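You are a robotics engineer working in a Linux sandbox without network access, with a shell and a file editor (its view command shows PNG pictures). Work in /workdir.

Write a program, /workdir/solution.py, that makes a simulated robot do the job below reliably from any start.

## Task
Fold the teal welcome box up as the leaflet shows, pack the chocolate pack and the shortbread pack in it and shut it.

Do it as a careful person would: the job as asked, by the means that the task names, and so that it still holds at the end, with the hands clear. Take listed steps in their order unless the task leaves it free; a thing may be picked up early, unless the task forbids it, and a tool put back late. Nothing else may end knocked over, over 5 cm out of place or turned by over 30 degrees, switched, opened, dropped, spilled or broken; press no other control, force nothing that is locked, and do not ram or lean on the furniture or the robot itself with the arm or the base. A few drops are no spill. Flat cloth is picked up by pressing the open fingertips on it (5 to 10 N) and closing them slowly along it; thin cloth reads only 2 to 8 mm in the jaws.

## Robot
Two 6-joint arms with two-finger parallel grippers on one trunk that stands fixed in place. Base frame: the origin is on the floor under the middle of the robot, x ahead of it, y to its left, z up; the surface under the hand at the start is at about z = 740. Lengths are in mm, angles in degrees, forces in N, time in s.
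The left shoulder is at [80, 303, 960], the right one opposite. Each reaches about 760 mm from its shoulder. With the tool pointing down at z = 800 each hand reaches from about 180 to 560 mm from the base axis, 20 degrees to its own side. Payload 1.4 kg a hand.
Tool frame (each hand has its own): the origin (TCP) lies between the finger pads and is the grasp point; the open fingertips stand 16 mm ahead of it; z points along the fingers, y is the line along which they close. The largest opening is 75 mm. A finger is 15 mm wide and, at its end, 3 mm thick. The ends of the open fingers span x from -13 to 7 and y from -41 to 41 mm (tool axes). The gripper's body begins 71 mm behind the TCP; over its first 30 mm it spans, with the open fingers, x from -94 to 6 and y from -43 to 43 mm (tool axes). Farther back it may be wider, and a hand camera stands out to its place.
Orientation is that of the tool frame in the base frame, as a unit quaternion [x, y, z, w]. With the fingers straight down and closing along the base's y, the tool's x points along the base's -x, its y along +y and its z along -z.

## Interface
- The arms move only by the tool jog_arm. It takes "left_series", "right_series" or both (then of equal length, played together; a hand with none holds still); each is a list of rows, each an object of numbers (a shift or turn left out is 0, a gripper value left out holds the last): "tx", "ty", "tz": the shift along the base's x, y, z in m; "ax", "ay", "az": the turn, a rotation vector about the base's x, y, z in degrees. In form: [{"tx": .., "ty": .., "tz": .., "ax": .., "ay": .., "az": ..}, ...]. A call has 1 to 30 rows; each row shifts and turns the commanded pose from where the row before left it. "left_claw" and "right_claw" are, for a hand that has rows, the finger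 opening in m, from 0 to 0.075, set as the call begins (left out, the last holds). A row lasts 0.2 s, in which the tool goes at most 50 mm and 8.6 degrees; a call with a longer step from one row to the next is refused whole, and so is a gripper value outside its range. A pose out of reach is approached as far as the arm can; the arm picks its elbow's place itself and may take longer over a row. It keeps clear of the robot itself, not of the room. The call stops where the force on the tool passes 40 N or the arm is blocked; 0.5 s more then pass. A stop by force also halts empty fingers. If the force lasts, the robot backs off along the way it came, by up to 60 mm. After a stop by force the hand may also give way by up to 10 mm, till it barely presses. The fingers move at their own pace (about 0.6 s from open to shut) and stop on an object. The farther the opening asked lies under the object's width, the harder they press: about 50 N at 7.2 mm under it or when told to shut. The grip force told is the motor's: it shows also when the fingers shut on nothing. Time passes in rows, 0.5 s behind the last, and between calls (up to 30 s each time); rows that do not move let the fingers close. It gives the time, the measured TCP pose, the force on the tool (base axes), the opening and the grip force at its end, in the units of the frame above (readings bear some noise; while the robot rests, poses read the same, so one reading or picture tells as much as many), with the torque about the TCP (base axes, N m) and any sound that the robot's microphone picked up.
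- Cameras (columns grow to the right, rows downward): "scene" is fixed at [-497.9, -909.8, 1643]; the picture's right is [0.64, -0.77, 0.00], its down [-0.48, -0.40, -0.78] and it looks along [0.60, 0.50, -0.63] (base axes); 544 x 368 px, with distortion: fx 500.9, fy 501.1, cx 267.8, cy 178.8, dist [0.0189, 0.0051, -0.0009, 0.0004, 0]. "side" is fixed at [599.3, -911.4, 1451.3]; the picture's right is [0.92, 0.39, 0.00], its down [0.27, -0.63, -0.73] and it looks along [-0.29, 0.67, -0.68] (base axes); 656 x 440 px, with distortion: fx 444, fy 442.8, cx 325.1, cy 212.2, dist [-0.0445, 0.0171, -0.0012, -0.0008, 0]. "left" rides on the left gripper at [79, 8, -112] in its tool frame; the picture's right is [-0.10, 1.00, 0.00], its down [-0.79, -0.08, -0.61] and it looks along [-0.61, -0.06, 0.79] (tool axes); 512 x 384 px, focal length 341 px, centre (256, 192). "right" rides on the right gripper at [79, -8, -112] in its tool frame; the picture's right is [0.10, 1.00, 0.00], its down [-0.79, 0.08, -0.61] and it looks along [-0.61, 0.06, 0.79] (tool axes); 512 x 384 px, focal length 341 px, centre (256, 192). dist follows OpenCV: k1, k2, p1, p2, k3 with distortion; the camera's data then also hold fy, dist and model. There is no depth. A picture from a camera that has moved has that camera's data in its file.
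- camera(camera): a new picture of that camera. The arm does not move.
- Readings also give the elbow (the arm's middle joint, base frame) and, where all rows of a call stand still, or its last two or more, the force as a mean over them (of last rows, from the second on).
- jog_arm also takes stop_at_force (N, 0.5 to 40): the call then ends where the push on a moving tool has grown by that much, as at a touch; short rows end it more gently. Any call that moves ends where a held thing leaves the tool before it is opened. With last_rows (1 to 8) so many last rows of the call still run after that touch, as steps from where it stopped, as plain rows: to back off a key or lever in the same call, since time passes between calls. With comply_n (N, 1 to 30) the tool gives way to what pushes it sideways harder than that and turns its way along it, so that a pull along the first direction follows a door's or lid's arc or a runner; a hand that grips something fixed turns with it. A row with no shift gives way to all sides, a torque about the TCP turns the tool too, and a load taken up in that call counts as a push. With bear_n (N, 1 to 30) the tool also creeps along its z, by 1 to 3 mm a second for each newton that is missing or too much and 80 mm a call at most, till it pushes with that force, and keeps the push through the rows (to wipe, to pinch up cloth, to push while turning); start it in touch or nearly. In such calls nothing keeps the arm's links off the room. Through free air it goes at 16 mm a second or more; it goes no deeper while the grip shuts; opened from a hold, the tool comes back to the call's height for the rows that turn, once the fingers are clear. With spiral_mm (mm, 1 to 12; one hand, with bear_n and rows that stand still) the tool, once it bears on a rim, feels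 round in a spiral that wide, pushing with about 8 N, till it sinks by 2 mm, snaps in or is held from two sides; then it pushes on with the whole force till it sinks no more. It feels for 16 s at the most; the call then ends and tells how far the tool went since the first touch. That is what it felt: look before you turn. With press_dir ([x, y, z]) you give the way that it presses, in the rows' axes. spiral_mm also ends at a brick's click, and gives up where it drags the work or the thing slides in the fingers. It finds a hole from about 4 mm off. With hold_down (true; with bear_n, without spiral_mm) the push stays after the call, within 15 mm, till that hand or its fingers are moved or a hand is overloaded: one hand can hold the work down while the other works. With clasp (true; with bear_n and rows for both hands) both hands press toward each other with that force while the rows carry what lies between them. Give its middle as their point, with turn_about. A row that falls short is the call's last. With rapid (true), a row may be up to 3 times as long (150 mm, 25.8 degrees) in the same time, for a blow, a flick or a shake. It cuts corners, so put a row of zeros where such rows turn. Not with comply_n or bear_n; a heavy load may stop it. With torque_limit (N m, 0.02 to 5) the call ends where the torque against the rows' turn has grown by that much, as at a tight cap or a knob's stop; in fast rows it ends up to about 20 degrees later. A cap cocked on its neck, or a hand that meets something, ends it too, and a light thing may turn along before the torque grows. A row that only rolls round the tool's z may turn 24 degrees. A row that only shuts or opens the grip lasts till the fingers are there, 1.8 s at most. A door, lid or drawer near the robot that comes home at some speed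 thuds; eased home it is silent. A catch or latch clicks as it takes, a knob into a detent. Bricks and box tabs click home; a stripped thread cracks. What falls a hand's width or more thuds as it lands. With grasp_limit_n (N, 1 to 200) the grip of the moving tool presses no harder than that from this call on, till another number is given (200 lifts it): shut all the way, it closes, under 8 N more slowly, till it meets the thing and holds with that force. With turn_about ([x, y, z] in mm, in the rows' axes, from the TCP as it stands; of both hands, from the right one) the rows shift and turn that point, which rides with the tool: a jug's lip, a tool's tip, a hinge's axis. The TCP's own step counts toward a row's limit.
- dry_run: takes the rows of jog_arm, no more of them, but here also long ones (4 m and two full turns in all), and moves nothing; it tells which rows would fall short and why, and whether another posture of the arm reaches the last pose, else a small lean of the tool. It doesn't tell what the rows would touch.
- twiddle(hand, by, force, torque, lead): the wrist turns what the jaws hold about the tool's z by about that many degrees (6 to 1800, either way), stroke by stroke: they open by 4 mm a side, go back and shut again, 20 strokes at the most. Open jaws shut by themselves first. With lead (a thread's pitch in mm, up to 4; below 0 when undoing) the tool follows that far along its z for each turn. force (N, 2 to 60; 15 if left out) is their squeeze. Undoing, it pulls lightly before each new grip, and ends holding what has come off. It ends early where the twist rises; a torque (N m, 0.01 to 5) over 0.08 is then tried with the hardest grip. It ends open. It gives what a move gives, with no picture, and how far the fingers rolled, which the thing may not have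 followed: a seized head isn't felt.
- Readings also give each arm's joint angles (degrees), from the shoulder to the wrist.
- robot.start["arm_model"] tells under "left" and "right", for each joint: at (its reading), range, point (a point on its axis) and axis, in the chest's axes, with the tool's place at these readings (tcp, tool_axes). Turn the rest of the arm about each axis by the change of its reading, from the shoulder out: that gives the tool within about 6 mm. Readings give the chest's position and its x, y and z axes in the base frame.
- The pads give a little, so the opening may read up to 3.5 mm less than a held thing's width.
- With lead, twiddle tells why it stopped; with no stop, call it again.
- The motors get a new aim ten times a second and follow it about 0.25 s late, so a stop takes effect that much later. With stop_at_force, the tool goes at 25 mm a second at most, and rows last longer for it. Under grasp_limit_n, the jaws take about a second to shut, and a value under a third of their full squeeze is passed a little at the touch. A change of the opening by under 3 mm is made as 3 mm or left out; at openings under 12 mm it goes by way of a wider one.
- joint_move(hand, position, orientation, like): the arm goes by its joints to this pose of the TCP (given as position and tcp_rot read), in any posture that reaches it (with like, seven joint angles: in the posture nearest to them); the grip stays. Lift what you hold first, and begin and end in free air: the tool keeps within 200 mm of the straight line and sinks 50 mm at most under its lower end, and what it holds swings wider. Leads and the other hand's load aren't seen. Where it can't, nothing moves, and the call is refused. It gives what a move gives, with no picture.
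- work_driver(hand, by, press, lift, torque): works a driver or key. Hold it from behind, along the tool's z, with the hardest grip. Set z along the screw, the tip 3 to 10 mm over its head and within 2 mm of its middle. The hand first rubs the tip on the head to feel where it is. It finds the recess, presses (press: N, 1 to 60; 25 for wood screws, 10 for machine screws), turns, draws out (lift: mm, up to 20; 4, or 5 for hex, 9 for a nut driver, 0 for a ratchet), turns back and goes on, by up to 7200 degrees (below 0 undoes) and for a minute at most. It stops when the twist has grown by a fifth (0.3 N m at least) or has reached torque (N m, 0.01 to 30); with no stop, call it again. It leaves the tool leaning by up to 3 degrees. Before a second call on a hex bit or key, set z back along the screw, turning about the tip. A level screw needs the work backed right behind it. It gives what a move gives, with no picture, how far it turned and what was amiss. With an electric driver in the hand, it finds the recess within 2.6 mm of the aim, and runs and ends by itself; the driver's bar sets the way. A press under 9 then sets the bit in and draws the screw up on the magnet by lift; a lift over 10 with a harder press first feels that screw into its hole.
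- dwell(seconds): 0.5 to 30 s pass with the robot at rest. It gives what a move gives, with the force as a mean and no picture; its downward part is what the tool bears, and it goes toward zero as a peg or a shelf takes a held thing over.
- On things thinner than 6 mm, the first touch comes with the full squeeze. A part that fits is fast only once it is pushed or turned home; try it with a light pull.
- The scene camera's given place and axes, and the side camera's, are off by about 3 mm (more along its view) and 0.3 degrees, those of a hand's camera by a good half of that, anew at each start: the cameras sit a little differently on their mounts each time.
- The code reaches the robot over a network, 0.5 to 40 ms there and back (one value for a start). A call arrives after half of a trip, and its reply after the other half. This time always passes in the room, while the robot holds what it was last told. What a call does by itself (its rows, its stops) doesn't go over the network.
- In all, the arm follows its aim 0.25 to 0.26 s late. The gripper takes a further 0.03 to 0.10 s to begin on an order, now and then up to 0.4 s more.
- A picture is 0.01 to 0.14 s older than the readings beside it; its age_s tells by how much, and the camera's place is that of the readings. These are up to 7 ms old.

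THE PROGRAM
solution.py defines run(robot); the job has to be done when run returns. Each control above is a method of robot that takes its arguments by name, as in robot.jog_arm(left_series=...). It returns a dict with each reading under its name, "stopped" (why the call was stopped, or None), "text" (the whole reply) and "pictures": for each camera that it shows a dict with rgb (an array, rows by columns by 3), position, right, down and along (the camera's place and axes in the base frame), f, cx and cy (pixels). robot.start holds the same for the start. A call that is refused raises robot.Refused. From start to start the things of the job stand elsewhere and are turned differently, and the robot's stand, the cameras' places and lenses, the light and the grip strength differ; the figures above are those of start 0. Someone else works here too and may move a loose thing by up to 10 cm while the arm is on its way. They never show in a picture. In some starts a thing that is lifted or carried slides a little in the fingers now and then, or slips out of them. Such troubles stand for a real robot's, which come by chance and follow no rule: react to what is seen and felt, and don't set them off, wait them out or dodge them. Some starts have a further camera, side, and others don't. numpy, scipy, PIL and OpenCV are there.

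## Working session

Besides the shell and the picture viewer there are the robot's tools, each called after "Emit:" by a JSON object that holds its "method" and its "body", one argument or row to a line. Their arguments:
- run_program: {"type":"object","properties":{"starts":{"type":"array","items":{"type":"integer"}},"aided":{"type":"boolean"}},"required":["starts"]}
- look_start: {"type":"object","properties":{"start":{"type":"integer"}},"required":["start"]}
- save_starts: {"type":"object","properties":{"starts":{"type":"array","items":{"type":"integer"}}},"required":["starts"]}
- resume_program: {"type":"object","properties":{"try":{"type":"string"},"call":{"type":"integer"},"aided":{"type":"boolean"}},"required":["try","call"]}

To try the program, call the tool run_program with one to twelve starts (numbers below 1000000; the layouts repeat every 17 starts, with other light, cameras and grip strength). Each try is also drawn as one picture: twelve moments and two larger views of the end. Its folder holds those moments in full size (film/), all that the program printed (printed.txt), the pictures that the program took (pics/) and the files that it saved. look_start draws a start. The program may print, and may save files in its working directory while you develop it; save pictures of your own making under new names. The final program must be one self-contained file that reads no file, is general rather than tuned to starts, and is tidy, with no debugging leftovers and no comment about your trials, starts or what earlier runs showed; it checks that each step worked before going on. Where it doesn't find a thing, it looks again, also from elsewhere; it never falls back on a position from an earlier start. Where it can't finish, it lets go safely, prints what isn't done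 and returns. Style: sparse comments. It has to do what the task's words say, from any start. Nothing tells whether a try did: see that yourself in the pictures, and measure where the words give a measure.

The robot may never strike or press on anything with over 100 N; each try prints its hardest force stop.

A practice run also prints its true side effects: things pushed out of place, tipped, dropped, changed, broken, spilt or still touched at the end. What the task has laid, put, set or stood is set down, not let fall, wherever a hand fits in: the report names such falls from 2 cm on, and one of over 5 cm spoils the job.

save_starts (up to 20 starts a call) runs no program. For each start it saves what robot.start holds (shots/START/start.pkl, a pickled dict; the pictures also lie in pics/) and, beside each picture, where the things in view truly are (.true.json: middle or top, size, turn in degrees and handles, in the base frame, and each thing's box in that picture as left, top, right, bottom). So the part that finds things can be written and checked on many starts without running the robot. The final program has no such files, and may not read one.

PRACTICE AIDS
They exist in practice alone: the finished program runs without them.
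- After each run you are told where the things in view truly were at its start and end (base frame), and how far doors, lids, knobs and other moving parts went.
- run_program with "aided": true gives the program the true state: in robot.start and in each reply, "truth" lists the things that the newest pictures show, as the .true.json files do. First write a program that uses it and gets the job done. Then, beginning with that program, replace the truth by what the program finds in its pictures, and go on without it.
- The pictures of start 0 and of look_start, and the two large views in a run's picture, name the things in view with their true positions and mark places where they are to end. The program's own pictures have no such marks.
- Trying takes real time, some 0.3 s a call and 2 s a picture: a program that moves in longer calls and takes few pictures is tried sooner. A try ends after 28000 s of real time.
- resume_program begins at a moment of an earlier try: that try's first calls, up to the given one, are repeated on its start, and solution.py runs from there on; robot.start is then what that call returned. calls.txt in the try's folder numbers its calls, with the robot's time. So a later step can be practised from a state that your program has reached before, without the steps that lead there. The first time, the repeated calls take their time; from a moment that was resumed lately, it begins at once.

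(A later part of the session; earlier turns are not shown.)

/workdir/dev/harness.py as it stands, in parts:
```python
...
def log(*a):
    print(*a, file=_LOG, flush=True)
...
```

Emit:
{"method": "run_program", "body": {
  "starts": [2,4,7,11,13,8],
  "aided": true
}}

```text
start 2: the program ran to its end; ended at 2251 s after 1351 calls; force stops 2, the hardest at 40 N; side effects: gift inner is still touched; gift lid is still touched; picture: runs/069_start2/film.png
truly, at the start (base frame, mm): teal welcome box middle [427.0, -183.0, 741.0], turned 157.0 degrees; chocolate pack middle [610.0, 145.0, 749.0], turned 57.0 degrees; teal welcome box inside top [426.0, -185.0, 743.0], turned 157.0 degrees; shortbread pack middle [475.0, 169.0, 750.0], turned -95.0 degrees; teal welcome box back wall middle [385.0, -281.0, 741.0], turned to -0.0 degrees (shut 90.0, open 0.0); teal welcome box right back ear middle [278.0, -234.0, 741.0], turned to 0.0 degrees (shut 90.0, open 0.0); teal welcome box right side middle [320.0, -137.0, 741.0], turned to 0.0 degrees (shut 90.0, open 0.0); teal welcome box lid middle [345.0, -373.0, 741.0], turned to -0.0 degrees (shut 90.0, open 0.0); teal welcome box right lid wing middle [246.0, -335.0, 741.0], turned to 0.0 degrees (shut 90.0, open 0.0); teal welcome box left back ear middle [491.0, -326.0, 741.0], turned to 0.0 degrees (shut 90.0, open 0.0); teal welcome box left side middle [533.0, -229.0, 741.0], turned to 0.0 degrees (shut 90.0, open 0.0); teal welcome box left lid wing middle [441.0, -418.0, 741.0], turned to 0.0 degrees (shut 90.0, open 0.0); teal welcome box front wall middle [469.0, -85.0, 741.0], turned to -0.0 degrees (shut 90.0, open 0.0); teal welcome box right front ear middle [362.0, -38.0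, 741.0], turned to -0.0 degrees (shut 90.0, open 0.0); teal welcome box wall top middle [480.0, -60.0, 741.0], turned to -0.0 degrees (shut 90.0, open 0.0); teal welcome box lid flap middle [307.0, -462.0, 741.0], turned to 0.0 degrees (shut 90.0, open 0.0)
truly, at the end (base frame, mm): teal welcome box middle [395.0, -17.0, 742.0], turned -180.0 degrees; chocolate pack middle [490.0, 330.0, 749.0], turned 0.0 degrees; teal welcome box inside top [395.0, -18.0, 743.0], turned -180.0 degrees; shortbread pack middle [351.0, 329.0, 750.0], turned 179.0 degrees; teal welcome box inner wall middle [395.0, 111.0, 776.0], turned to 67.7 degrees (shut 90.0, open 0.0); teal welcome box wall top middle [395.0, 116.0, 751.0], turned to 33.4 degrees (shut 90.0, open 0.0); teal welcome box front wall middle [395.0, 90.0, 745.0], turned to 8.1 degrees (shut 90.0, open 0.0); teal welcome box lid middle [396.0, -224.0, 741.0], turned to 0.1 degrees (shut 90.0, open 0.0); teal welcome box back wall middle [395.0, -123.0, 742.0], turned to -0.1 degrees (shut 90.0, open 0.0); teal welcome box left front ear middle [462.0, 68.0, 770.0], turned to 78.3 degrees (shut 90.0, open 0.0); teal welcome box right lid wing middle [290.0, -227.0, 742.0], turned to 0.2 degrees (shut 90.0, open 0.0); teal welcome box right back ear middle [327.0, -98.0, 770.0], turned to 83.6 degrees (shut 90.0, open 0.0); teal welcome box left back ear middle [464.0, -98.0, 770.0], turned to 83.2 degrees (shut 90.0, open 0.0); teal welcome box lid flap middle [396.0, -320.0, 742.0], turned to 0.1 degrees (shut 90.0, open 0.0); teal welcome box left lid wing middle [501.0, -227.0, 742.0], turned to 1.2 degrees (shut 90.0, open 0.0); teal welcome box right side middle [300.0, -17.0, 766.0], turned to 79.9 degrees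 (shut 90.0, open 0.0)
truly, parts that move: teal welcome box back wall turns from 90 (shut) to 0 (open) degrees: -0 at the start, -1.6 to 2.5 on the way, -0.1 at the end; teal welcome box right back ear turns from 90 (shut) to 0 (open) degrees: 0 at the start, -0.2 to 141.9 on the way, 83.6 at the end; teal welcome box right side turns from 90 (shut) to 0 (open) degrees: 0 at the start, -0.2 to 134.2 on the way, 79.9 at the end; teal welcome box lid turns from 90 (shut) to 0 (open) degrees: -0 at the start, -0.6 to 0.8 on the way, 0.1 at the end; teal welcome box right lid wing turns from 90 (shut) to 0 (open) degrees: 0 at the start, 0 to 0.6 on the way, 0.2 at the end; teal welcome box left back ear turns from 90 (shut) to 0 (open) degrees: 0 at the start, -6 to 141.4 on the way, 83.2 at the end; teal welcome box left side turns from 90 (shut) to 0 (open) degrees: 0 at the start, 0 to 138.6 on the way, 81.2 at the end; teal welcome box left lid wing turns from 90 (shut) to 0 (open) degrees: 0 at the start, 0 to 1.4 on the way, 1.2 at the end

start 4: the program ran to its end; ended at 2322 s after 1582 calls; force stops 2, the hardest at 40 N; side effects: none; picture: runs/069_start4/film.png
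truly, at the start (base frame, mm): teal welcome box middle [427.0, -196.0, 741.0], turned -169.0 degrees; chocolate pack middle [655.0, 51.0, 749.0], turned -86.0 degrees; teal welcome box inside top [427.0, -198.0, 743.0], turned -169.0 degrees; shortbread pack middle [401.0, 183.0, 750.0], turned -120.0 degrees; teal welcome box right side middle [313.0, -218.0, 741.0], turned to 0.0 degrees (shut 90.0, open 0.0); teal welcome box right back ear middle [332.0, -322.0, 741.0], turned to 0.0 degrees (shut 90.0, open 0.0); teal welcome box right front ear middle [293.0, -112.0, 741.0], turned to -0.0 degrees (shut 90.0, open 0.0); teal welcome box back wall middle [446.0, -301.0, 741.0], turned to -0.0 degrees (shut 90.0, open 0.0); teal welcome box front wall middle [407.0, -92.0, 741.0], turned to -0.0 degrees (shut 90.0, open 0.0); teal welcome box wall top middle [402.0, -65.0, 741.0], turned to -0.0 degrees (shut 90.0, open 0.0); teal welcome box inner wall middle [397.0, -38.0, 741.0], turned to 0.0 degrees (shut 90.0, open 0.0); teal welcome box right lid wing middle [361.0, -423.0, 741.0], turned to 0.0 degrees (shut 90.0, open 0.0); teal welcome box left side middle [541.0, -175.0, 741.0], turned to 0.0 degrees (shut 90.0, open 0.0); teal welcome box lid middle [465.0, -400.0, 741.0], turned to 0.0 degrees (shut 90.0, open 0.0); teal welcome box left back ear middle [560.0, -279.0, 741.0], turned to 0.0 degrees (shut 90.0, open 0.0); teal welcome box left front ear middle [521.0, -70.0, 741.0], turned to -0.0 degrees (shut 90.0, open 0.0)
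truly, at the end (base frame, mm): teal welcome box middle [425.0, -8.0, 741.0], turned -179.0 degrees; chocolate pack middle [488.0, 335.0, 749.0], turned 0.0 degrees; teal welcome box inside top [425.0, -10.0, 743.0], turned -179.0 degrees; shortbread pack middle [346.0, 335.0, 750.0], turned 180.0 degrees; teal welcome box right side middle [309.0, -10.0, 742.0], turned to 0.4 degrees (shut 90.0, open 0.0); teal welcome box right back ear middle [311.0, -116.0, 742.0], turned to 0.6 degrees (shut 90.0, open 0.0); teal welcome box right front ear middle [307.0, 97.0, 742.0], turned to 0.4 degrees (shut 90.0, open 0.0); teal welcome box back wall middle [427.0, -115.0, 742.0], turned to 0.0 degrees (shut 90.0, open 0.0); teal welcome box front wall middle [423.0, 98.0, 742.0], turned to 0.1 degrees (shut 90.0, open 0.0); teal welcome box right lid wing middle [322.0, -220.0, 742.0], turned to 0.1 degrees (shut 90.0, open 0.0); teal welcome box wall top middle [423.0, 126.0, 742.0], turned to 0.1 degrees (shut 90.0, open 0.0); teal welcome box inner wall middle [422.0, 153.0, 742.0], turned to -0.1 degrees (shut 90.0, open 0.0); teal welcome box left side middle [522.0, -7.0, 765.0], turned to 76.5 degrees (shut 90.0, open 0.0); teal welcome box lid middle [428.0, -216.0, 742.0], turned to -0.0 degrees (shut 90.0, open 0.0); teal welcome box left back ear middle [523.0, -113.0, 765.0], turned to 1.2 degrees (shut 90.0, open 0.0); teal welcome box left front ear middle [521.0, 101.0, 765.0], turned to -0.5 degrees (shut 90.0, open 0.0)
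truly, parts that move: teal welcome box right side turns from 90 (shut) to 0 (open) degrees: 0 at the start, 0 to 14.7 on the way, 0.4 at the end; teal welcome box right back ear turns from 90 (shut) to 0 (open) degrees: 0 at the start, 0 to 0.7 on the way, 0.6 at the end; teal welcome box right front ear turns from 90 (shut) to 0 (open) degrees: -0 at the start, -0 to 1.3 on the way, 0.4 at the end; teal welcome box back wall turns from 90 (shut) to 0 (open) degrees: -0 at the start, -1.6 to 0.3 on the way, 0 at the end; teal welcome box front wall turns from 90 (shut) to 0 (open) degrees: -0 at the start, -0.1 to 1.3 on the way, 0.1 at the end; teal welcome box wall top turns from 90 (shut) to 0 (open) degrees: -0 at the start, -0 to 1.4 on the way, 0.1 at the end; teal welcome box inner wall turns from 90 (shut) to 0 (open) degrees: 0 at the start, -0.1 to 0.1 on the way, -0.1 at the end; teal welcome box right lid wing turns from 90 (shut) to 0 (open) degrees: 0 at the start, 0 to 0.1 on the way, 0.1 at the end

start 7: the program ran to its end; ended at 3135 s after 1779 calls; force stops 0; side effects: none; picture: runs/069_start7/film.png
truly, at the start (base frame, mm): teal welcome box middle [308.0, -10.0, 741.0], turned -153.0 degrees; chocolate pack middle [421.0, 267.0, 749.0], turned 93.0 degrees; teal welcome box inside top [309.0, -12.0, 743.0], turned -153.0 degrees; shortbread pack middle [294.0, 238.0, 750.0], turned 8.0 degrees; teal welcome box right side middle [205.0, -63.0, 741.0], turned to 0.0 degrees (shut 90.0, open 0.0); teal welcome box front wall middle [259.0, 84.0, 741.0], turned to -0.0 degrees (shut 90.0, open 0.0); teal welcome box wall top middle [246.0, 109.0, 741.0], turned to -0.0 degrees (shut 90.0, open 0.0); teal welcome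 box right front ear middle [155.0, 32.0, 741.0], turned to -0.0 degrees (shut 90.0, open 0.0); teal welcome box back wall middle [357.0, -104.0, 741.0], turned to -0.0 degrees (shut 90.0, open 0.0); teal welcome box right back ear middle [254.0, -157.0, 741.0], turned to 0.0 degrees (shut 90.0, open 0.0); teal welcome box inner wall middle [234.0, 133.0, 741.0], turned to 0.0 degrees (shut 90.0, open 0.0); teal welcome box left side middle [411.0, 43.0, 741.0], turned to 0.0 degrees (shut 90.0, open 0.0); teal welcome box left front ear middle [361.0, 139.0, 741.0], turned to -0.0 degrees (shut 90.0, open 0.0); teal welcome box left back ear middle [459.0, -51.0, 741.0], turned to 0.0 degrees (shut 90.0, open 0.0); teal welcome box lid middle [403.0, -194.0, 741.0], turned to 0.0 degrees (shut 90.0, open 0.0); teal welcome box right lid wing middle [311.0, -246.0, 741.0], turned to 0.0 degrees (shut 90.0, open 0.0)
truly, at the end (base frame, mm): teal welcome box middle [370.0, -16.0, 742.0], turned -178.0 degrees; chocolate pack middle [347.0, 324.0, 749.0], turned 180.0 degrees; teal welcome box inside top [371.0, -18.0, 743.0], turned -178.0 degrees; shortbread pack middle [489.0, 324.0, 750.0], turned 0.0 degrees; teal welcome box left front ear middle [435.0, 70.0, 770.0], turned to 77.2 degrees (shut 90.0, open 0.0); teal welcome box inner wall middle [367.0, 108.0, 779.0], turned to 70.7 degrees (shut 90.0, open 0.0); teal welcome box wall top middle [367.0, 116.0, 755.0], turned to 29.9 degrees (shut 90.0, open 0.0); teal welcome box front wall middle [368.0, 89.0, 747.0], turned to 13.0 degrees (shut 90.0, open 0.0); teal welcome box left side middle [466.0, -14.0, 766.0], turned to 81.4 degrees (shut 90.0, open 0.0); teal welcome box right front ear middle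 [294.0, 71.0, 774.0], turned to 67.2 degrees (shut 90.0, open 0.0); teal welcome box left back ear middle [441.0, -95.0, 770.0], turned to 84.4 degrees (shut 90.0, open 0.0); teal welcome box right side middle [271.0, -19.0, 765.0], turned to 70.2 degrees (shut 90.0, open 0.0); teal welcome box back wall middle [373.0, -122.0, 742.0], turned to -0.0 degrees (shut 90.0, open 0.0); teal welcome box right back ear middle [299.0, -100.0, 774.0], turned to 83.4 degrees (shut 90.0, open 0.0); teal welcome box lid flap middle [379.0, -320.0, 742.0], turned to 0.1 degrees (shut 90.0, open 0.0); leaflet middle [708.0, -46.0, 873.0], turned -96.0 degrees
truly, parts that move: teal welcome box right side turns from 90 (shut) to 0 (open) degrees: 0 at the start, 0 to 134.6 on the way, 70.2 at the end; teal welcome box front wall turns from 90 (shut) to 0 (open) degrees: -0 at the start, -0.1 to 91.3 on the way, 13 at the end; teal welcome box wall top turns from 90 (shut) to 0 (open) degrees: -0 at the start, -1.4 to 58.4 on the way, 29.9 at the end; teal welcome box right front ear turns from 90 (shut) to 0 (open) degrees: -0 at the start, -0.9 to 141.4 on the way, 67.2 at the end; teal welcome box back wall turns from 90 (shut) to 0 (open) degrees: -0 at the start, -1.2 to 2.5 on the way, -0 at the end; teal welcome box right back ear turns from 90 (shut) to 0 (open) degrees: 0 at the start, -0.9 to 142.2 on the way, 83.4 at the end; teal welcome box inner wall turns from 90 (shut) to 0 (open) degrees: 0 at the start, 0 to 123.8 on the way, 70.7 at the end; teal welcome box left side turns from 90 (shut) to 0 (open) degrees: 0 at the start, 0 to 138.2 on the way, 81.4 at the end

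start 11: the program ran to its end; ended at 2881 s after 1734 calls; force stops 1, the hardest at 40 N; side effects: none; picture: runs/069_start11/film.png
truly, at the start (base frame, mm): teal welcome box middle [455.0, -233.0, 741.0], turned 174.0 degrees; chocolate pack middle [594.0, 50.0, 749.0], turned -170.0 degrees; teal welcome box inside top [455.0, -235.0, 743.0], turned 174.0 degrees; shortbread pack middle [377.0, 97.0, 750.0], turned 34.0 degrees; teal welcome box right side middle [339.0, -221.0, 741.0], turned to 0.0 degrees (shut 90.0, open 0.0); teal welcome box right back ear middle [328.0, -326.0, 741.0], turned to 0.0 degrees (shut 90.0, open 0.0); teal welcome box right front ear middle [351.0, -114.0, 741.0], turned to -0.0 degrees (shut 90.0, open 0.0); teal welcome box back wall middle [443.0, -339.0, 741.0], turned to -0.0 degrees (shut 90.0, open 0.0); teal welcome box front wall middle [466.0, -128.0, 741.0], turned to -0.0 degrees (shut 90.0, open 0.0); teal welcome box right lid wing middle [327.0, -431.0, 741.0], turned to 0.0 degrees (shut 90.0, open 0.0); teal welcome box wall top middle [469.0, -100.0, 741.0], turned to -0.0 degrees (shut 90.0, open 0.0); teal welcome box inner wall middle [472.0, -73.0, 741.0], turned to 0.0 degrees (shut 90.0, open 0.0); teal welcome box lid middle [432.0, -439.0, 741.0], turned to 0.0 degrees (shut 90.0, open 0.0); teal welcome box left side middle [570.0, -246.0, 741.0], turned to 0.0 degrees (shut 90.0, open 0.0); teal welcome box left back ear middle [559.0, -351.0, 741.0], turned to 0.0 degrees (shut 90.0, open 0.0); teal welcome box left front ear middle [582.0, -139.0, 741.0], turned to -0.0 degrees (shut 90.0, open 0.0)
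truly, at the end (base frame, mm): teal welcome box middle [292.0, 146.0, 742.0], turned -148.0 degrees; chocolate pack middle [491.0, 326.0, 749.0], turned -180.0 degrees; teal welcome box inside top [293.0, 144.0, 743.0], turned -148.0 degrees; shortbread pack middle [349.0, 326.0, 750.0], turned 0.0 degrees; teal welcome box left side middle [373.0, 196.0, 766.0], turned to 82.4 degrees (shut 90.0, open 0.0); teal welcome box left back ear middle [393.0, 113.0, 769.0], turned to 83.1 degrees (shut 90.0, open 0.0); teal welcome box left front ear middle [303.0, 254.0, 770.0], turned to 75.6 degrees (shut 90.0, open 0.0); teal welcome box inner wall middle [233.0, 240.0, 793.0], turned to 68.9 degrees (shut 90.0, open 0.0); teal welcome box back wall middle [349.0, 56.0, 742.0], turned to -0.1 degrees (shut 90.0, open 0.0); teal welcome box front wall middle [238.0, 233.0, 755.0], turned to 32.5 degrees (shut 90.0, open 0.0); teal welcome box wall top middle [226.0, 251.0, 771.0], turned to 27.7 degrees (shut 90.0, open 0.0); teal welcome box right back ear middle [275.0, 39.0, 772.0], turned to 83.3 degrees (shut 90.0, open 0.0); teal welcome box right front ear middle [185.0, 183.0, 772.0], turned to 70.0 degrees (shut 90.0, open 0.0); teal welcome box right side middle [210.0, 94.0, 765.0], turned to 75.5 degrees (shut 90.0, open 0.0); teal welcome box left lid wing middle [494.0, 24.0, 742.0], turned to 0.8 degrees (shut 90.0, open 0.0); teal welcome box lid middle [403.0, -30.0, 741.0], turned to 0.0 degrees (shut 90.0, open 0.0)
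truly, parts that move: teal welcome box right side turns from 90 (shut) to 0 (open) degrees: 0 at the start, 0 to 131.7 on the way, 75.5 at the end; teal welcome box right back ear turns from 90 (shut) to 0 (open) degrees: 0 at the start, -0.8 to 142.3 on the way, 83.3 at the end; teal welcome box right front ear turns from 90 (shut) to 0 (open) degrees: -0 at the start, -0 to 141.7 on the way, 70 at the end; teal welcome box back wall turns from 90 (shut) to 0 (open) degrees: -0 at the start, -3.5 to 2.5 on the way, -0.1 at the end; teal welcome box front wall turns from 90 (shut) to 0 (open) degrees: -0 at the start, -0.1 to 91.3 on the way, 32.5 at the end; teal welcome box right lid wing turns from 90 (shut) to 0 (open) degrees: 0 at the start, 0 to 1 on the way, 0.8 at the end; teal welcome box wall top turns from 90 (shut) to 0 (open) degrees: -0 at the start, -1.6 to 57.5 on the way, 27.7 at the end; teal welcome box inner wall turns from 90 (shut) to 0 (open) degrees: 0 at the start, 0 to 125 on the way, 68.9 at the end

start 13: the program ran to its end; ended at 928 s after 429 calls; force stops 0; side effects: gift front is still touched; gift inner is still touched; gift lid is still touched; picture: runs/069_start13/film.png
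truly, at the start (base frame, mm): teal welcome box middle [413.0, -302.0, 741.0], turned 167.0 degrees; chocolate pack middle [485.0, 5.0, 749.0], turned 21.0 degrees; teal welcome box inside top [412.0, -303.0, 743.0], turned 167.0 degrees; shortbread pack middle [347.0, 136.0, 750.0], turned -162.0 degrees; teal welcome box right side middle [300.0, -275.0, 741.0], turned to 0.0 degrees (shut 90.0, open 0.0); teal welcome box right front ear middle [324.0, -170.0, 741.0], turned to -0.0 degrees (shut 90.0, open 0.0); teal welcome box right back ear middle [276.0, -378.0, 741.0], turned to 0.0 degrees (shut 90.0, open 0.0); teal welcome box front wall middle [437.0, -198.0, 741.0], turned to -0.0 degrees (shut 90.0, open 0.0); teal welcome box back wall middle [388.0, -405.0, 741.0], turned to -0.0 degrees (shut 90.0, open 0.0); teal welcome box wall top middle [443.0, -171.0, 741.0], turned to -0.0 degrees (shut 90.0, open 0.0); teal welcome box inner wall middle [450.0, -144.0, 741.0], turned to 0.0 degrees (shut 90.0, open 0.0); teal welcome box right lid wing middle [261.0, -482.0, 741.0], turned to 0.0 degrees (shut 90.0, open 0.0); teal welcome box left side middle [526.0, -328.0, 741.0], turned to 0.0 degrees (shut 90.0, open 0.0); teal welcome box lid middle [365.0, -503.0, 741.0], turned to 0.0 degrees (shut 90.0, open 0.0); teal welcome box left front ear middle [550.0, -224.0, 741.0], turned to -0.0 degrees (shut 90.0, open 0.0); teal welcome box left back ear middle [501.0, -431.0, 741.0], turned to 0.0 degrees (shut 90.0, open 0.0)
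truly, at the end (base frame, mm): teal welcome box middle [401.0, -23.0, 742.0], turned -178.0 degrees; chocolate pack middle [487.0, 303.0, 749.0], turned -1.0 degrees; teal welcome box inside top [401.0, -25.0, 743.0], turned -178.0 degrees; shortbread pack middle [348.0, 304.0, 750.0], turned -180.0 degrees; teal welcome box inner wall middle [398.0, 46.0, 773.0], turned to 122.8 degrees (shut 90.0, open 0.0); teal welcome box front wall middle [398.0, 58.0, 766.0], turned to 90.4 degrees (shut 90.0, open 0.0); teal welcome box wall top middle [398.0, 56.0, 793.0], turned to 39.2 degrees (shut 90.0, open 0.0); teal welcome box right front ear middle [334.0, 53.0, 767.0], turned to 89.9 degrees (shut 90.0, open 0.0); teal welcome box lid middle [408.0, -230.0, 741.0], turned to 0.0 degrees (shut 90.0, open 0.0); teal welcome box back wall middle [404.0, -129.0, 741.0], turned to -0.0 degrees (shut 90.0, open 0.0); teal welcome box left front ear middle [461.0, 57.0, 767.0], turned to 89.9 degrees (shut 90.0, open 0.0); teal welcome box right back ear middle [338.0, -107.0, 767.0], turned to 83.9 degrees (shut 90.0, open 0.0); teal welcome box right lid wing middle [302.0, -237.0, 742.0], turned to 0.4 degrees (shut 90.0, open 0.0); teal welcome box right side middle [308.0, -26.0, 766.0], turned to 87.1 degrees (shut 90.0, open 0.0); teal welcome box left side middle [493.0, -20.0, 766.0], turned to 87.1 degrees (shut 90.0, open 0.0); teal welcome box left back ear middle [469.0, -102.0, 767.0], turned to 83.8 degrees (shut 90.0, open 0.0)
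truly, parts that move: teal welcome box right side turns from 90 (shut) to 0 (open) degrees: 0 at the start, 0 to 127.2 on the way, 87.1 at the end; teal welcome box right front ear turns from 90 (shut) to 0 (open) degrees: -0 at the start, -0.6 to 139.4 on the way, 89.9 at the end; teal welcome box right back ear turns from 90 (shut) to 0 (open) degrees: 0 at the start, -0.9 to 142.3 on the way, 83.9 at the end; teal welcome box front wall turns from 90 (shut) to 0 (open) degrees: -0 at the start, -0.3 to 91.7 on the way, 90.4 at the end; teal welcome box back wall turns from 90 (shut) to 0 (open) degrees: -0 at the start, -1.8 to 2.5 on the way, -0 at the end; teal welcome box wall top turns from 90 (shut) to 0 (open) degrees: -0 at the start, -1.1 to 39.2 on the way, 39.2 at the end; teal welcome box inner wall turns from 90 (shut) to 0 (open) degrees: 0 at the start, 0 to 123 on the way, 122.8 at the end; teal welcome box right lid wing turns from 90 (shut) to 0 (open) degrees: 0 at the start, 0 to 0.4 on the way, 0.4 at the end

start 8: the program ran to its end; ended at 969 s after 484 calls; force stops 1, the hardest at 40 N; side effects: none; picture: runs/069_start8/film.png
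truly, at the start (base frame, mm): teal welcome box middle [451.0, -62.0, 741.0], turned -155.0 degrees; chocolate pack middle [506.0, 180.0, 749.0], turned 103.0 degrees; teal welcome box inside top [452.0, -63.0, 743.0], turned -155.0 degrees; shortbread pack middle [342.0, 206.0, 750.0], turned -107.0 degrees; teal welcome box inner wall middle [383.0, 85.0, 741.0], turned to 0.0 degrees (shut 90.0, open 0.0); teal welcome box wall top middle [394.0, 60.0, 741.0], turned to -0.0 degrees (shut 90.0, open 0.0); teal welcome box front wall middle [406.0, 35.0, 741.0], turned to -0.0 degrees (shut 90.0, open 0.0); teal welcome box left front ear middle [511.0, 85.0, 741.0], turned to -0.0 degrees (shut 90.0, open 0.0); teal welcome box right front ear middle [300.0, -13.0, 741.0], turned to -0.0 degrees (shut 90.0, open 0.0); teal welcome box right lid wing middle [443.0, -297.0, 741.0], turned to 0.0 degrees (shut 90.0, open 0.0); teal welcome box left side middle [556.0, -13.0, 741.0], turned to 0.0 degrees (shut 90.0, open 0.0); teal welcome box right side middle [346.0, -110.0, 741.0], turned to 0.0 degrees (shut 90.0, open 0.0); teal welcome box right back ear middle [390.0, -206.0, 741.0], turned to 0.0 degrees (shut 90.0, open 0.0); teal welcome box lid flap middle [579.0, -337.0, 741.0], turned to 0.0 degrees (shut 90.0, open 0.0); teal welcome box lid middle [538.0, -250.0, 741.0], turned to 0.0 degrees (shut 90.0, open 0.0); teal welcome box back wall middle [496.0, -158.0, 741.0], turned to -0.0 degrees (shut 90.0, open 0.0)
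truly, at the end (base frame, mm): teal welcome box middle [354.0, 281.0, 760.0], turned -163.0 degrees; chocolate pack middle [487.0, 329.0, 749.0], turned 180.0 degrees; teal welcome box inside top [355.0, 279.0, 762.0], turned -163.0 degrees; shortbread pack middle [346.0, 330.0, 750.0], turned 180.0 degrees; teal welcome box right back ear middle [312.0, 181.0, 780.0], turned to 83.2 degrees (shut 90.0, open 0.0); teal welcome box right lid wing middle [314.0, 49.0, 744.0], turned to 0.5 degrees (shut 90.0, open 0.0); teal welcome box lid middle [414.0, 83.0, 747.0], turned to 1.6 degrees (shut 90.0, open 0.0); teal welcome box back wall middle [385.0, 179.0, 752.0], turned to 0.9 degrees (shut 90.0, open 0.0); teal welcome box right side middle [263.0, 251.0, 782.0], turned to 80.9 degrees (shut 90.0, open 0.0); teal welcome box lid flap middle [442.0, -10.0, 744.0], turned to 1.3 degrees (shut 90.0, open 0.0); teal welcome box left back ear middle [443.0, 220.0, 784.0], turned to 84.1 degrees (shut 90.0, open 0.0); teal welcome box left lid wing middle [516.0, 110.0, 750.0], turned to 1.3 degrees (shut 90.0, open 0.0); teal welcome box right front ear middle [267.0, 336.0, 794.0], turned to 83.9 degrees (shut 90.0, open 0.0); teal welcome box inner wall middle [328.0, 363.0, 825.0], turned to 72.8 degrees (shut 90.0, open 0.0); teal welcome box left side middle [446.0, 306.0, 787.0], turned to 80.2 degrees (shut 90.0, open 0.0); teal welcome box front wall middle [326.0, 371.0, 788.0], turned to 52.5 degrees (shut 90.0, open 0.0)
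truly, parts that move: teal welcome box inner wall turns from 90 (shut) to 0 (open) degrees: 0 at the start, 0 to 124.4 on the way, 72.8 at the end; teal welcome box wall top turns from 90 (shut) to 0 (open) degrees: -0 at the start, -1.5 to 47.9 on the way, 32.8 at the end; teal welcome box front wall turns from 90 (shut) to 0 (open) degrees: -0 at the start, -0.1 to 92.3 on the way, 52.5 at the end; teal welcome box left front ear turns from 90 (shut) to 0 (open) degrees: -0 at the start, -0.7 to 131.8 on the way, 80 at the end; teal welcome box right front ear turns from 90 (shut) to 0 (open) degrees: -0 at the start, -2.7 to 141.7 on the way, 83.9 at the end; teal welcome box right lid wing turns from 90 (shut) to 0 (open) degrees: 0 at the start, 0 to 0.5 on the way, 0.5 at the end; teal welcome box left side turns from 90 (shut) to 0 (open) degrees: 0 at the start, 0 to 134.5 on the way, 80.2 at the end; teal welcome box right side turns from 90 (shut) to 0 (open) degrees: 0 at the start, 0 to 135.8 on the way, 80.9 at the end
```

```bash
cd /workdir/dev; cat > G <<'E'
#!/bin/bash
# usage: G folder width [grep -v pattern]
sed 's/ T \([0-9]*,-*[0-9]*\) y/ \1 y/; s/; the commanded.*//; s/np.float64//g; s/\(\.[0-9]\)[0-9]\{4,\}/\1/g; s/  */ /g; s/(the readings are from after the stop)//' /workdir/runs/$1/log.txt | grep -vE "${3:-^look| nip|checkpoint}" | cut -c1-${2:-150}
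E
chmod +x G; for s in 2 4 7 11 13 8; do echo == $s; ./G 069_start$s 130 | grep -E "TROUBLE|END|Error|cpu|arranged|withdraw"; done;  ./G 069_start13 150 | sed -n '18,200p'
```

```text
== 2
384 TROUBLE stopped in row 2 (right hand): the force on the tool passed its limit at 40 N  422,-17 y-179 
427 TROUBLE stopped in row 2 (right hand): the force on the tool passed its limit at 40 N  420,-17 y-180 
1148 TROUBLE the left hand has no free way to [350. 93. 789.] 399,-17 y-179 
1351 TROUBLE stopped in row 2 (left hand): the held thing left the tool 395,-17 y-180 top=33 inner=68
END stopped in row 2 (left hand): the held thing left the tool
cpu 151 calls 1351 time 2250.5
== 4
656 TROUBLE stopped in row 1 (right hand): the force on the tool passed its limit at 40 N  431,-9 y179 
1155 TROUBLE stopped in row 1 (right hand): the force on the tool passed its limit at 40 N  421,-12 y-179 
1575 TROUBLE stopped in row 2 (right hand): the held thing left the tool 421,-9 y-179 side+=7
1582 TROUBLE no hand can move the box 425,-8 y-179 
END no hand can move the box
cpu 132 calls 1582 time 2321.8
== 7
395 TROUBLE stopped in row 2 (left hand): the arm was blocked (hand on something outside) 355,-24 y-177 side-=20
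710 TROUBLE the left hand has no free way to [353. 89. 789.] 391,-24 y-179 
866 TROUBLE stopped in row 2 (left hand): the held thing left the tool 389,-31 y179 front=1 top=39
END the work takes too many steps
cpu 201 calls 1779 time 3134.9
== 11
339 TROUBLE stopped in row 1 (right hand): the force on the tool passed its limit at 40 N  423,-30 y-179 
649 TROUBLE the left hand has no free way to [434. 97. 787.] 396,-22 y-180 
END the work takes too many steps
cpu 191 calls 1734 time 2881.0
== 13
47 TROUBLE the shortbread pack was missed 413,-302 y167 
236 TROUBLE stopped in row 5 (right hand): the held thing left the tool 458,-14 y178 side+=28
336 TROUBLE the left hand has no free way to [352. 92. 787.] 397,-19 y-177 
429 TROUBLE stopped in row 2 (left hand): the held thing left the tool 401,-23 y-178 top=39
END stopped in row 2 (left hand): the held thing left the tool
cpu 90 calls 429 time 927.9
== 8
181 TROUBLE no hand can move the box 375,-14 y-177 
243 TROUBLE stopped in row 1 (right hand): the force on the tool passed its limit at 40 N  425,-11 y180 
466 TROUBLE stopped in row 2 (left hand): the held thing left the tool 395,-29 y178 z744 t1 top=47
484 TROUBLE the front is not to be seen 354,281 y-163 z760 t5 
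END the front is not to be seen
cpu 79 calls 484 time 969.4
95 carried tip [ 62.4 -608.7 6.2] w 49.7 18.9 -0.2 413,-302 y167 
99 sight chocolate 0.98 err [-2. 2. 0.] 0 true [487.0, 303.0, 749.0] y-1 t0 413,-302 y167 
99 drag 1 ('left', 30, 40, 270) ('right', 60, 10, 180) 1 1 413,-302 y167 
107 short [1.9 3.5] [ 0.9 12.9] 377,-52 y176 
108 short [ 1.2 -0.8] [1.5 6.2] 376,-47 y176 
109 short [-0.2 0.2] [1.1 5.7] 376,-47 y176 
110 short [-0.2 0.1] [1.1 4.7] 376,-47 y176 
117 drag 1 ('left', 60, 10, 180) ('right', 60, 10, 180) 1 1 376,-47 y176 
124 short [-9.3 15.1] [ 6.3 11.5] 376,-37 y177 
125 short [-4.9 3.6] [2.1 0.1] 375,-27 y178 
126 short [-3.9 2.8] [1.8 0.1] 375,-27 y178 
132 bend the side- ('right', 1, -12, 35, 36, 8) None 1 375,-27 y178 
149 roll 27 57/15 57/13 57/12 56/11 56/8 55/6 53/0 375,-27 y178 side-=18
 seen side- 10 true 11 in 2
155 bend the side- ('right', 1, -12, 35, 36, 8) None 1 373,-27 y178 
173 roll 32 53/13 53/12 52/10 52/9 52/7 51/5 51/2 50/0 373,-27 y178 side-=49
 seen side- 24 true 25 in 2
179 take hold of the side- ('right', 1, -30, 35, {'side-': 140}) None 1 373,-28 y178 
184 shut tip [-91.8 25.5 35. ] w 2.1 51.6 366,-25 y179 z743 t1 side-=78
185 stage 1 tip [-59.6 21.9 23.9] w 2.1 369,-18 y177 z742 t1 side-=138 fear-=-3 bear-=-2
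187 stage 2 tip [-96.7 26.2 37.6] w 2.0 377,-25 y178 z744 t2 side-=89 fear-=-1 front=2
 seen side- 81 true 82 in 4
193 move the box ('right', 1, -45, 30, {'place': array([428. , -20. , 3.1])}) None 0.79 376,-25 y178 
196 shut tip [-97.1 26.7 30.6] w 2.1 51.6 378,-25 y178 
197 stage 1 tip [-147. 15.3 30.1] w 2.0 427,-17 y-180 
201 bend the side+ ('right', -1, 25, 0, 36, 8) None 1 427,-17 y-180 
225 roll 36 49/9 49/8 49/7 49/6 48/6 48/5 48/3 48/2 48/1 423,-18 y-180 side+=39
 seen side+ 19 true 18 in 2
231 take hold of the side+ ('right', -1, 45, -35, {'side+': 140}) None 0.81 422,-18 y-179 
 ! 236 jog_arm stopped in row 5 (right hand): the held thing left the tool
236 TROUBLE stopped in row 5 (right hand): the held thing left the tool 458,-14 y178 side+=28
 seen side+ 29 true 28 in 2
243 move the box ('right', -1, -45, 30, {'place': array([428. , -20. , 3.1])}) None 0.19 458,-14 y178 
246 shut tip [-96.5 29. 29.2] w 2.1 50.3 458,-14 y178 bear-=1
247 stage 1 tip [-65.4 31.8 29.5] w 2.1 425,-18 y180 
251 take hold of the side+ ('left', 1, -45, 0, {'side+': 130}) None 1 426,-18 y180 
258 shut tip [95.6 10.6 41.5] w 2.1 51.4 436,-24 y-179 z747 t3 side+=68 back=2
259 stage 1 tip [59.4 7.8 33. ] w 2.1 437,-27 y177 z743 t1 side+=127 front=0
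261 stage 2 tip [98.7 7.7 41.5] w 2.0 425,-24 y179 z746 t3 side+=82
 ! 262 jog_arm left hand short: row 1 (row 1: the arm can't take that pose from this posture; short by 0.0 mm and 3.0 degrees)
 seen side+ 75 true 75 in 2
265 move the box ('left', 1, 0, 0, {'place': array([395. , -20. , 3.1])}) None 1 425,-24 y179 
268 shut tip [96.6 -6.5 24.5] w 2.1 51.0 425,-23 y179 side+=77
269 stage 1 tip [127.2 -8.1 24.6] w 2.1 396,-17 y-179 
273 turn the front ear+ ('left', 1, (90.0), 117, {'front ear+': 60}) ('right', -60, 20, 180) 0.82 396,-17 y-179 
280 shut tip [ 98.7 -121.2 25.2] w 2.1 50.6 396,-17 y-179 
281 stage 1 tip [ 65.5 -101.7 34.2] w 2.1 396,-17 y-179 fear+=58
283 stage 2 tip [ 76.2 -113.6 34.9] w 2.1 396,-17 y-179 z744 t1 fear+=34
 seen front ear+ 32 true 32 in 2
288 turn the front ear+ ('left', -1, (75.0), 117, {'front ear+': 142}) ('right', 60, 20, 180) 1 395,-17 y-179 
295 shut tip [ 83.4 -108.3 26.4] w 2.1 51.0 395,-17 y-179 fear+=29
296 stage 1 tip [ 76.4 -53.8 28.4] w 2.1 395,-17 y-179 fear+=139
298 stage 2 tip [ 63.7 -81.1 32.5] w 2.1 396,-17 y-179 fear+=87 back=-2
 seen front ear+ 81 true 82 in 4
305 turn the front ear- ('left', -1, (-45.0), -117, {'front ear-': 132}) ('right', 60, 20, 180) 0.92 396,-17 y-179 
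312 shut tip [ -96.2 -118.8 20.7] w 2.1 50.6 395,-17 y-179 side-=77
313 stage 1 tip [-62. -50.4 25.3] w 2.1 396,-17 y-179 side-=82 fear-=130
315 stage 2 tip [-48.5 -89.7 27.9] w 2.1 391,-16 y-177 side-=80 fear-=81
 seen front ear- 76 true 77 in 2
320 turn the back ear+ ('right', 1, (-60.0), 117, {'back ear+': 142}) ('left', -30, 40, 270) 0.36 391,-16 y-177 
327 shut tip [ 92.7 110.3 24.3] w 2.1 50.9 397,-19 y-177 
328 stage 1 tip [77.2 64. 33. ] w 2.1 397,-19 y-177 z744 t2 bear+=142 front=2
330 stage 2 tip [66.8 85.7 30.9] w 2.1 397,-19 y-177 bear+=89 front=0 back=-0
 seen back ear+ 84 true 84 in 2
335 turn the back ear- ('right', 1, (60.0), -117, {'back ear-': 142}) ('left', 0, 40, 270) 0.67 397,-19 y-177 
336 TROUBLE the left hand has no free way to [352. 92. 787.] 397,-19 y-177 
 seen back ear- 1 true 1 in 2
343 turn the back ear- ('right', 1, (60.0), -117, {'back ear-': 142}) ('left', 30, 40, 270) 0.65 397,-19 y-177 
350 shut tip [-97.4 121. 25.2] w 2.1 50.8 401,-23 y-177 
351 stage 1 tip [-74.1 52.1 30.8] w 2.1 401,-23 y-177 z742 t1 bear-=142
353 stage 2 tip [-59.7 82.7 32.6] w 2.1 401,-23 y-177 bear-=89
 seen back ear- 84 true 84 in 2
358 bend the inner wall ('left', -1, 0, 25, {'top': 80}) ('right', -1, 15, 30, {'roll': 12}) 1 401,-23 y-177 
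362 shut tip [96.7 21.4 28. ] w 2.1 51.0 403,-23 y-177 
363 tipped tip [86.6 22.6 67.7] w 2.1 [-0.2 11.4 0.4] 405,-24 y-177 z763 t11 
368 shut tip [ 29. -150.9 53. ] w 2.1 50.9 403,-23 y-176 z761 t9 side+=78 front=11 top=9 inner=24
369 stage 1 tip [ 23.4 -134.7 64.7] w 2.1 405,-27 y-177 z762 t9 front=16 top=15 inner=48
371 stage 2 tip [ 26.7 -152.7 53.2] w 2.1 404,-22 y-176 z762 t9 front=8 top=5 inner=36
 seen top 33 true 1 in 2
379 raise the front ('left', -1, 45, 0, {'top': 77}) ('right', 60, 40, 180) 0.4 401,-26 y-178 
388 shut tip [ -0.1 -150.1 34.5] w 2.1 51.4 402,-26 y-178 front=9 top=8 inner=48
389 stage 1 tip [ -0.9 -144.2 38.5] w 2.1 402,-26 y-178 top=11 inner=56
390 stage 2 tip [ -1.2 -77.4 83.7] w 2.0 402,-26 y-178 side-=77 fear+=89 fear-=89 front=88 top=-1 inner=16
392 stage 3 tip [ -1.8 -103.2 77.8] w 2.0 402,-26 y-178 fear+=82 fear-=82 front=63 top=3 inner=36
395 stage 4 tip [ -7.8 -99.3 54.5] w 2.1 407,-25 y-179 fear-=77 front=46 top=11 inner=95
397 stage 5 tip [ -1. -111.7 72.7] w 2.0 401,-27 y-178 front=51 top=1 inner=51
 seen front 46 true 50 in 2
401 roll the inner wall in ('left', -1, 0, 28) ('right', 60, 20, 180) 1 401,-27 y-178 
408 over [ 1.3 -99.1 73.2] 401,-27 y-178 fear-=80 front=61 inner=55
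409 over [ 1.4 -79.8 74.4] 401,-27 y-178 fear+=84 fear-=85 front=75 inner=58
410 over [ 0.7 -61.5 70.8] 401,-27 y-178 side+=73 fear+=90 fear-=88 front=86 top=3 inner=63
411 over [ 1.3 -53.6 66.2] 401,-27 y-178 fear+=98 fear-=95 front=92 top=5 inner=66
412 roll 92 [ 1.2 -53.4 63.6] f 2.0 short 11 401,-27 y-178 inner=69
413 roll 92 [ 0.9 -53.2 61.7] f 4.3 short 10 401,-27 y-178 side+=76 inner=73
414 roll 92 [ 0.8 -53.3 60.2] f 6.2 short 8 401,-27 y-178 inner=76
415 roll 92 [ 1. -53.2 58. ] f 7.8 short 6 401,-27 y-178 fear+=100 inner=79
416 roll 92 [ 0.9 -53.3 56.9] f 9.0 short 5 401,-27 y-178 side+=78 inner=82
417 roll 104 [ 0.7 -53.7 55.6] f 9.9 short 8 401,-27 y-178 fear-=96 top=7
418 roll 104 [ 0.8 -53.9 54.4] f 11.6 short 7 401,-27 y-178 inner=84
419 roll 104 [ 1. -54.5 53.2] f 13.0 short 6 401,-27 y-178 side+=79 side-=79 inner=86
420 roll 104 [ 0.9 -54.9 52.3] f 14.2 short 5 401,-27 y-178 inner=88
421 roll 116 [ 0.4 -56. 51.2] f 15.2 short 7 401,-27 y-178 inner=90
422 roll 116 [ 0.9 -57.3 49.3] f 16.6 short 5 401,-27 y-178 side+=82 side-=81 inner=94
423 roll 128 [ 1.3 -65.1 35.1] f 17.6 short -8 401,-27 y-178 side+=84 side-=84 fear+=90 fear-=90 front=90 top=20 inner=118
424 roll 140 [ 2.4 -68.8 31.2] f 16.0 short -9 401,-27 y-178 top=28
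425 clamp 47 tip [ 4. -80.7 17. ] w 47.6 1.2 401,-25 y-178 side-=86 top=31
426 clamp 40 tip [ 5.1 -78.7 16.9] w 39.8 0.2 401,-24 y-178 side+=86 inner=120
427 clamp 33 tip [ 5. -76.5 17.4] w 33.0 1.0 401,-24 y-178 
428 clamp 27 tip [ 5.1 -74.4 17.9] w 27.2 1.1 401,-23 y-178 top=28 inner=123
 ! 429 jog_arm stopped in row 2 (left hand): the held thing left the tool
429 TROUBLE stopped in row 2 (left hand): the held thing left the tool 401,-23 y-178 top=39
END stopped in row 2 (left hand): the held thing left the tool
cpu 90 calls 429 time 927.9
```

```bash
cd /workdir/dev; for s in 2 4 7 11 8; do echo == $s; ./G 069_start$s 110 | grep -E "bend the side| roll [-0-9]+ [0-9]|roll -?[0-9]+  |seen side|take hold of the side" | sed 's/ [0-9]*,-*[0-9]* y-*[0-9]* / /; s/bend the//; s/take hold of the/TAKE/' | tr '\n' ' ' | sed 's/ \([0-9]* \) \(side\)/\n\1\2/g' | head -16 | cut -c1-190; echo; done
```

```text
== 2
111  side- ('right', 1, -12, 35, 36, 8) None 1  128 roll 14 56/12 56/10 56/9 53/0   seen side- 0 true 0 in 2
150 side- ('right', 1, -12, 35, 36, 8) None 1  167 roll 23 54/14 53/13 53/12 53/10 53/9 50/0 side-=5  seen side- 4 true 5 in 2
173 side- ('right', 1, -12, 35, 36, 8) None 1  191 roll 27 53/10 53/10 52/8 52/6 52/5 52/3 51/1 side-=37  seen side- 17 true 17 in 2
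197 side- ('right', 1, -12, 35, 36, 8) None 1  218 roll 27 47/7 47/6 46/5 46/4 46/3 46/2 46/1 side-=48  seen side- 24 true 24 in 2 224 TAKE side- ('right', 1, -30, 35, {'side-': 140}) None 1
244 side+ ('right', -1, 25, 0, 36, 8) None 1  262 roll 17 50/11 50/9 50/8 50/8 48/0   seen side+ 0 true 0 in 2
268 side+ ('right', -1, 25, 0, 36, 8) None 1  284 roll 12 53/11 53/10 53/9 51/0   seen side+ 0 true 0 in 2
290 side+ ('right', -1, 25, 0, 36, 8) None 1  308 roll 17 50/10 50/10 50/9 50/9 48/0   seen side+ 1 true 0 in 2
322 side+ ('right', -1, 25, 0, 36, 8) None 1  340 roll 17 50/11 50/10 50/9 49/9 47/0   seen side+ 0 true 0 in 2
346 side+ ('right', -1, 25, 0, 36, 8) None 1  365 roll 7 46/4 46/4 45/0   seen side+ 0 true 0 in 2
371 side+ ('right', -1, 25, 0, 36, 8) None 1   seen side+ 0 true 0 in 2
391 side+ ('right', -1, 25, 0, 36, 8) None 1  409 roll 17 53/11 53/11 53/10 52/9 50/0   seen side+ 0 true 0 in 2
415 side+ ('right', -1, 25, 0, 36, 8) None 1   seen side+ 0 true 0 in 2
441 side+ ('right', -1, 25, 0, 36, 8) None 1  457 roll 12 53/10 53/10 53/8 51/0   seen side+ 1 true 0 in 2
463 side+ ('right', -1, 25, 0, 36, 8) None 1  481 roll 12 49/5 49/4 48/4 47/0   seen side+ 0 true 0 in 2
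487 side+ ('right', -1, 25, 0, 36, 8) None 1  507 roll 16 50/11 49/12 49/10 49/9 47/0   seen side+ 2 true 0 in 2
521 side+ ('right', -1, 25, 0, 36, 8) None 1  539 roll 17 52/10 52/9 52/9 52/8 50/0   seen side+ 0 true 0 in 2

== 4
119  side- ('right', 1, -25, 0, 36, 8) None 1  136 roll 14 50/11 50/10 50/9 47/0   seen side- -3 true 0 in 2
142 side- ('right', 1, -25, 0, 36, 8) None 1  156 roll 14 53/10 53/10 52/9 50/0   seen side- -1 true 0 in 2
162 side- ('right', 1, -25, 0, 36, 8) None 1  176 roll 14 53/12 53/10 53/10 51/0   seen side- 0 true 0 in 2
182 side- ('right', 1, -25, 0, 36, 8) None 1  195 roll 10 53/12 53/10 52/1 side-=5  seen side- 0 true 0 in 2
201 side- ('right', 1, -25, 0, 36, 8) None 1  215 roll 14 53/11 53/11 52/10 50/0   seen side- 0 true 0 in 2
221 side- ('right', 1, -25, 0, 36, 8) None 1  235 roll 0 45/1   seen side- 0 true 0 in 2
241 side- ('right', 1, -25, 0, 36, 8) None 1  257 roll 14 50/11 50/10 50/10 48/0   seen side- -1 true 0 in 2
263 side- ('right', 1, -25, 0, 36, 8) None 1  279 roll 14 49/7 48/6 48/6 47/0   seen side- -1 true 0 in 2
285 side- ('right', 1, -25, 0, 36, 8) None 1  303 roll 14 50/10 50/10 50/9 48/0   seen side- 0 true 0 in 2
309 side- ('right', 1, -25, 0, 36, 8) None 1  325 roll 14 50/11 50/10 50/10 47/0   seen side- 0 true 0 in 2
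331 side- ('right', 1, -25, 0, 36, 8) None 1  345 roll 10 49/7 48/6 47/0   seen side- -1 true 0 in 2
351 side- ('right', 1, -25, 0, 36, 8) None 1  367 roll 14 53/12 53/11 53/10 50/0   seen side- -1 true 0 in 2
373 side- ('right', 1, -25, 0, 36, 8) None 1  389 roll 13 49/7 49/6 49/6 47/0   seen side- -1 true 0 in 2
395 side- ('right', 1, -25, 0, 36, 8) None 1  414 roll 14 53/10 53/10 53/10 50/0   seen side- 0 true 0 in 2
420 side- ('right', 1, -25, 0, 36, 8) None 1  438 roll 14 50/10 50/9 50/9 48/0   seen side- 0 true 0 in 2
444 side- ('right', 1, -25, 0, 36, 8) None 1  459 roll 10 47/9 46/8 45/0   seen side- -1 true 0 in 2

== 7
150  side- ('left', -1, 12, -35, 36, 8) None 1  167 roll 18 50/11 50/10 50/9 49/8 48/0   seen side- 1 true 1 in 2
240 side- ('right', 1, -12, 35, 36, 8) None 0.96  255 roll 10 48/3 48/2 47/0 side-=2  seen side- 1 true 2 in 2
292 side- ('left', -1, 25, 0, 36, 8) None 1  309 roll 9 46/5 46/6 44/0 side-=0  seen side- 0 true 1 in 4
346 side- ('right', 1, -12, 35, 36, 8) None 0.93  366 roll 27 53/11 52/10 52/9 52/8 52/7 52/5 50/0 side-=9  seen side- 8 true 9 in 2
372 side- ('left', -1, 25, 0, 36, 8) None 1   seen side- 20 true 20 in 2 401 TAKE side- ('left', -1, 30, -35, {'side-': 140}) None 0.94   seen side- 82 true 82 in 2
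423 side+ ('right', -1, 25, 0, 36, 8) None 1  434 roll -0   seen side+ 0 true 1 in 2
440 side+ ('right', -1, 25, 0, 36, 8) None 1  456 roll 18 53/13 53/12 52/10 52/10 50/0   seen side+ 1 true 0 in 2
462 side+ ('right', -1, 25, 0, 36, 8) None 1  478 roll 18 49/7 49/6 49/5 48/5 47/0   seen side+ 1 true 1 in 2
484 side+ ('right', -1, 25, 0, 36, 8) None 1  506 roll 14 48/6 48/5 48/5 47/0   seen side+ 2 true 1 in 2
512 side+ ('right', -1, 25, 0, 36, 8) None 1  531 roll 14 53/10 53/9 53/8 51/0   seen side+ 1 true 1 in 2
537 side+ ('right', -1, 25, 0, 36, 8) None 1  554 roll 22 52/10 52/10 52/9 52/8 52/7 50/0 side+=4  seen side+ 4 true 4 in 2
560 side+ ('right', -1, 25, 0, 36, 8) None 1  587 roll 36 50/11 50/11 50/10 49/9 49/8 49/7 49/5 48/4 48/2 side+=44  seen side+ 22 true 21 in 2 593 TAKE side+ ('left', 1, -30, 0, {'side+': 12
606 side+ ('right', -1, 35, 0, 36, 32) None 1   seen side+ 79 true 80 in 2 

== 11
110  side- ('right', 1, -12, 35, 36, 8) None 1  132 roll 36 50/14 50/13 50/11 50/10 49/9 49/8 49/6 48/5 48/4 side-=41  seen side- 19 true 20 in 2 138 TAKE side- ('right', 1, -30, 35, {'side-
160 side+ ('right', -1, 25, 0, 36, 8) None 1  175 roll -4   seen side+ 0 true 0 in 2
181 side+ ('right', -1, 25, 0, 36, 8) None 1  200 roll -4 51/1   seen side+ 1 true 0 in 2
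206 side+ ('right', -1, 25, 0, 36, 8) None 1  222 roll -5   seen side+ 0 true 0 in 2
236 side+ ('right', -1, 25, 0, 36, 8) None 1  253 roll -4   seen side+ 1 true 0 in 2
259 side+ ('right', -1, 25, 0, 36, 8) None 1  274 roll -4   seen side+ 0 true 0 in 2
280 side+ ('right', -1, 25, 0, 36, 8) None 1  300 roll 6 46/7 45/2 45/0   seen side+ 0 true 0 in 2
306 side+ ('right', -1, 25, 0, 36, 8) None 1  320 roll -3   seen side+ 0 true 0 in 2
326 side+ ('right', -1, 25, 0, 36, 8) None 1   seen side+ 0 true 0 in 2
345 side+ ('right', -1, 25, 0, 36, 8) None 1  360 roll -4   seen side+ 0 true 0 in 2
366 side+ ('right', -1, 25, 0, 36, 8) None 1  382 roll -3   seen side+ 0 true 0 in 2
388 side+ ('right', -1, 25, 0, 36, 8) None 1  404 roll -4   seen side+ 0 true 0 in 2
410 side+ ('right', -1, 25, 0, 36, 8) None 1  426 roll -3   seen side+ 1 true 0 in 2
432 side+ ('right', -1, 25, 0, 36, 8) None 1  449 roll -4   seen side+ 0 true 0 in 2
463 side+ ('right', -1, 25, 0, 36, 8) None 1  479 roll -4   seen side+ 0 true 0 in 2
485 side+ ('right', -1, 25, 0, 36, 8) None 1  503 roll -3   seen side+ 0 true 0 in 2

== 8
115  side- ('right', 1, -35, 0, 36, 8) None 1  133 roll 27 54/15 54/15 54/14 53/12 53/10 53/8 51/0 side-=8  seen side- 7 true 8 in 2
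139 side- ('right', 1, -35, 0, 36, 8) None 1  160 roll 36 53/15 52/14 52/12 52/10 52/8 51/6 51/3 50/2 50/0 side-=51  seen side- 26 true 26 in 2 166 TAKE side- ('left', -1, 45, -35, {'side-':
194 side- ('right', 1, -25, 0, 36, 32) None 1   seen side- 79 true 80 in 2
234 side+ ('right', -1, 35, 0, 36, 8) None 1   seen side+ 1 true 0 in 2
249 side+ ('right', -1, 35, 0, 36, 8) None 1  270 roll 36 51/17 50/16 50/15 50/14 50/12 50/10 49/9 48/2 48/2 side+=41  seen side+ 19 true 19 in 2 276 TAKE side+ ('right', -1, 15, 0, {'side+'
293 side+ ('right', -1, 35, 0, 36, 32) None 0.97   seen side+ 81 true 80 in 2 
```

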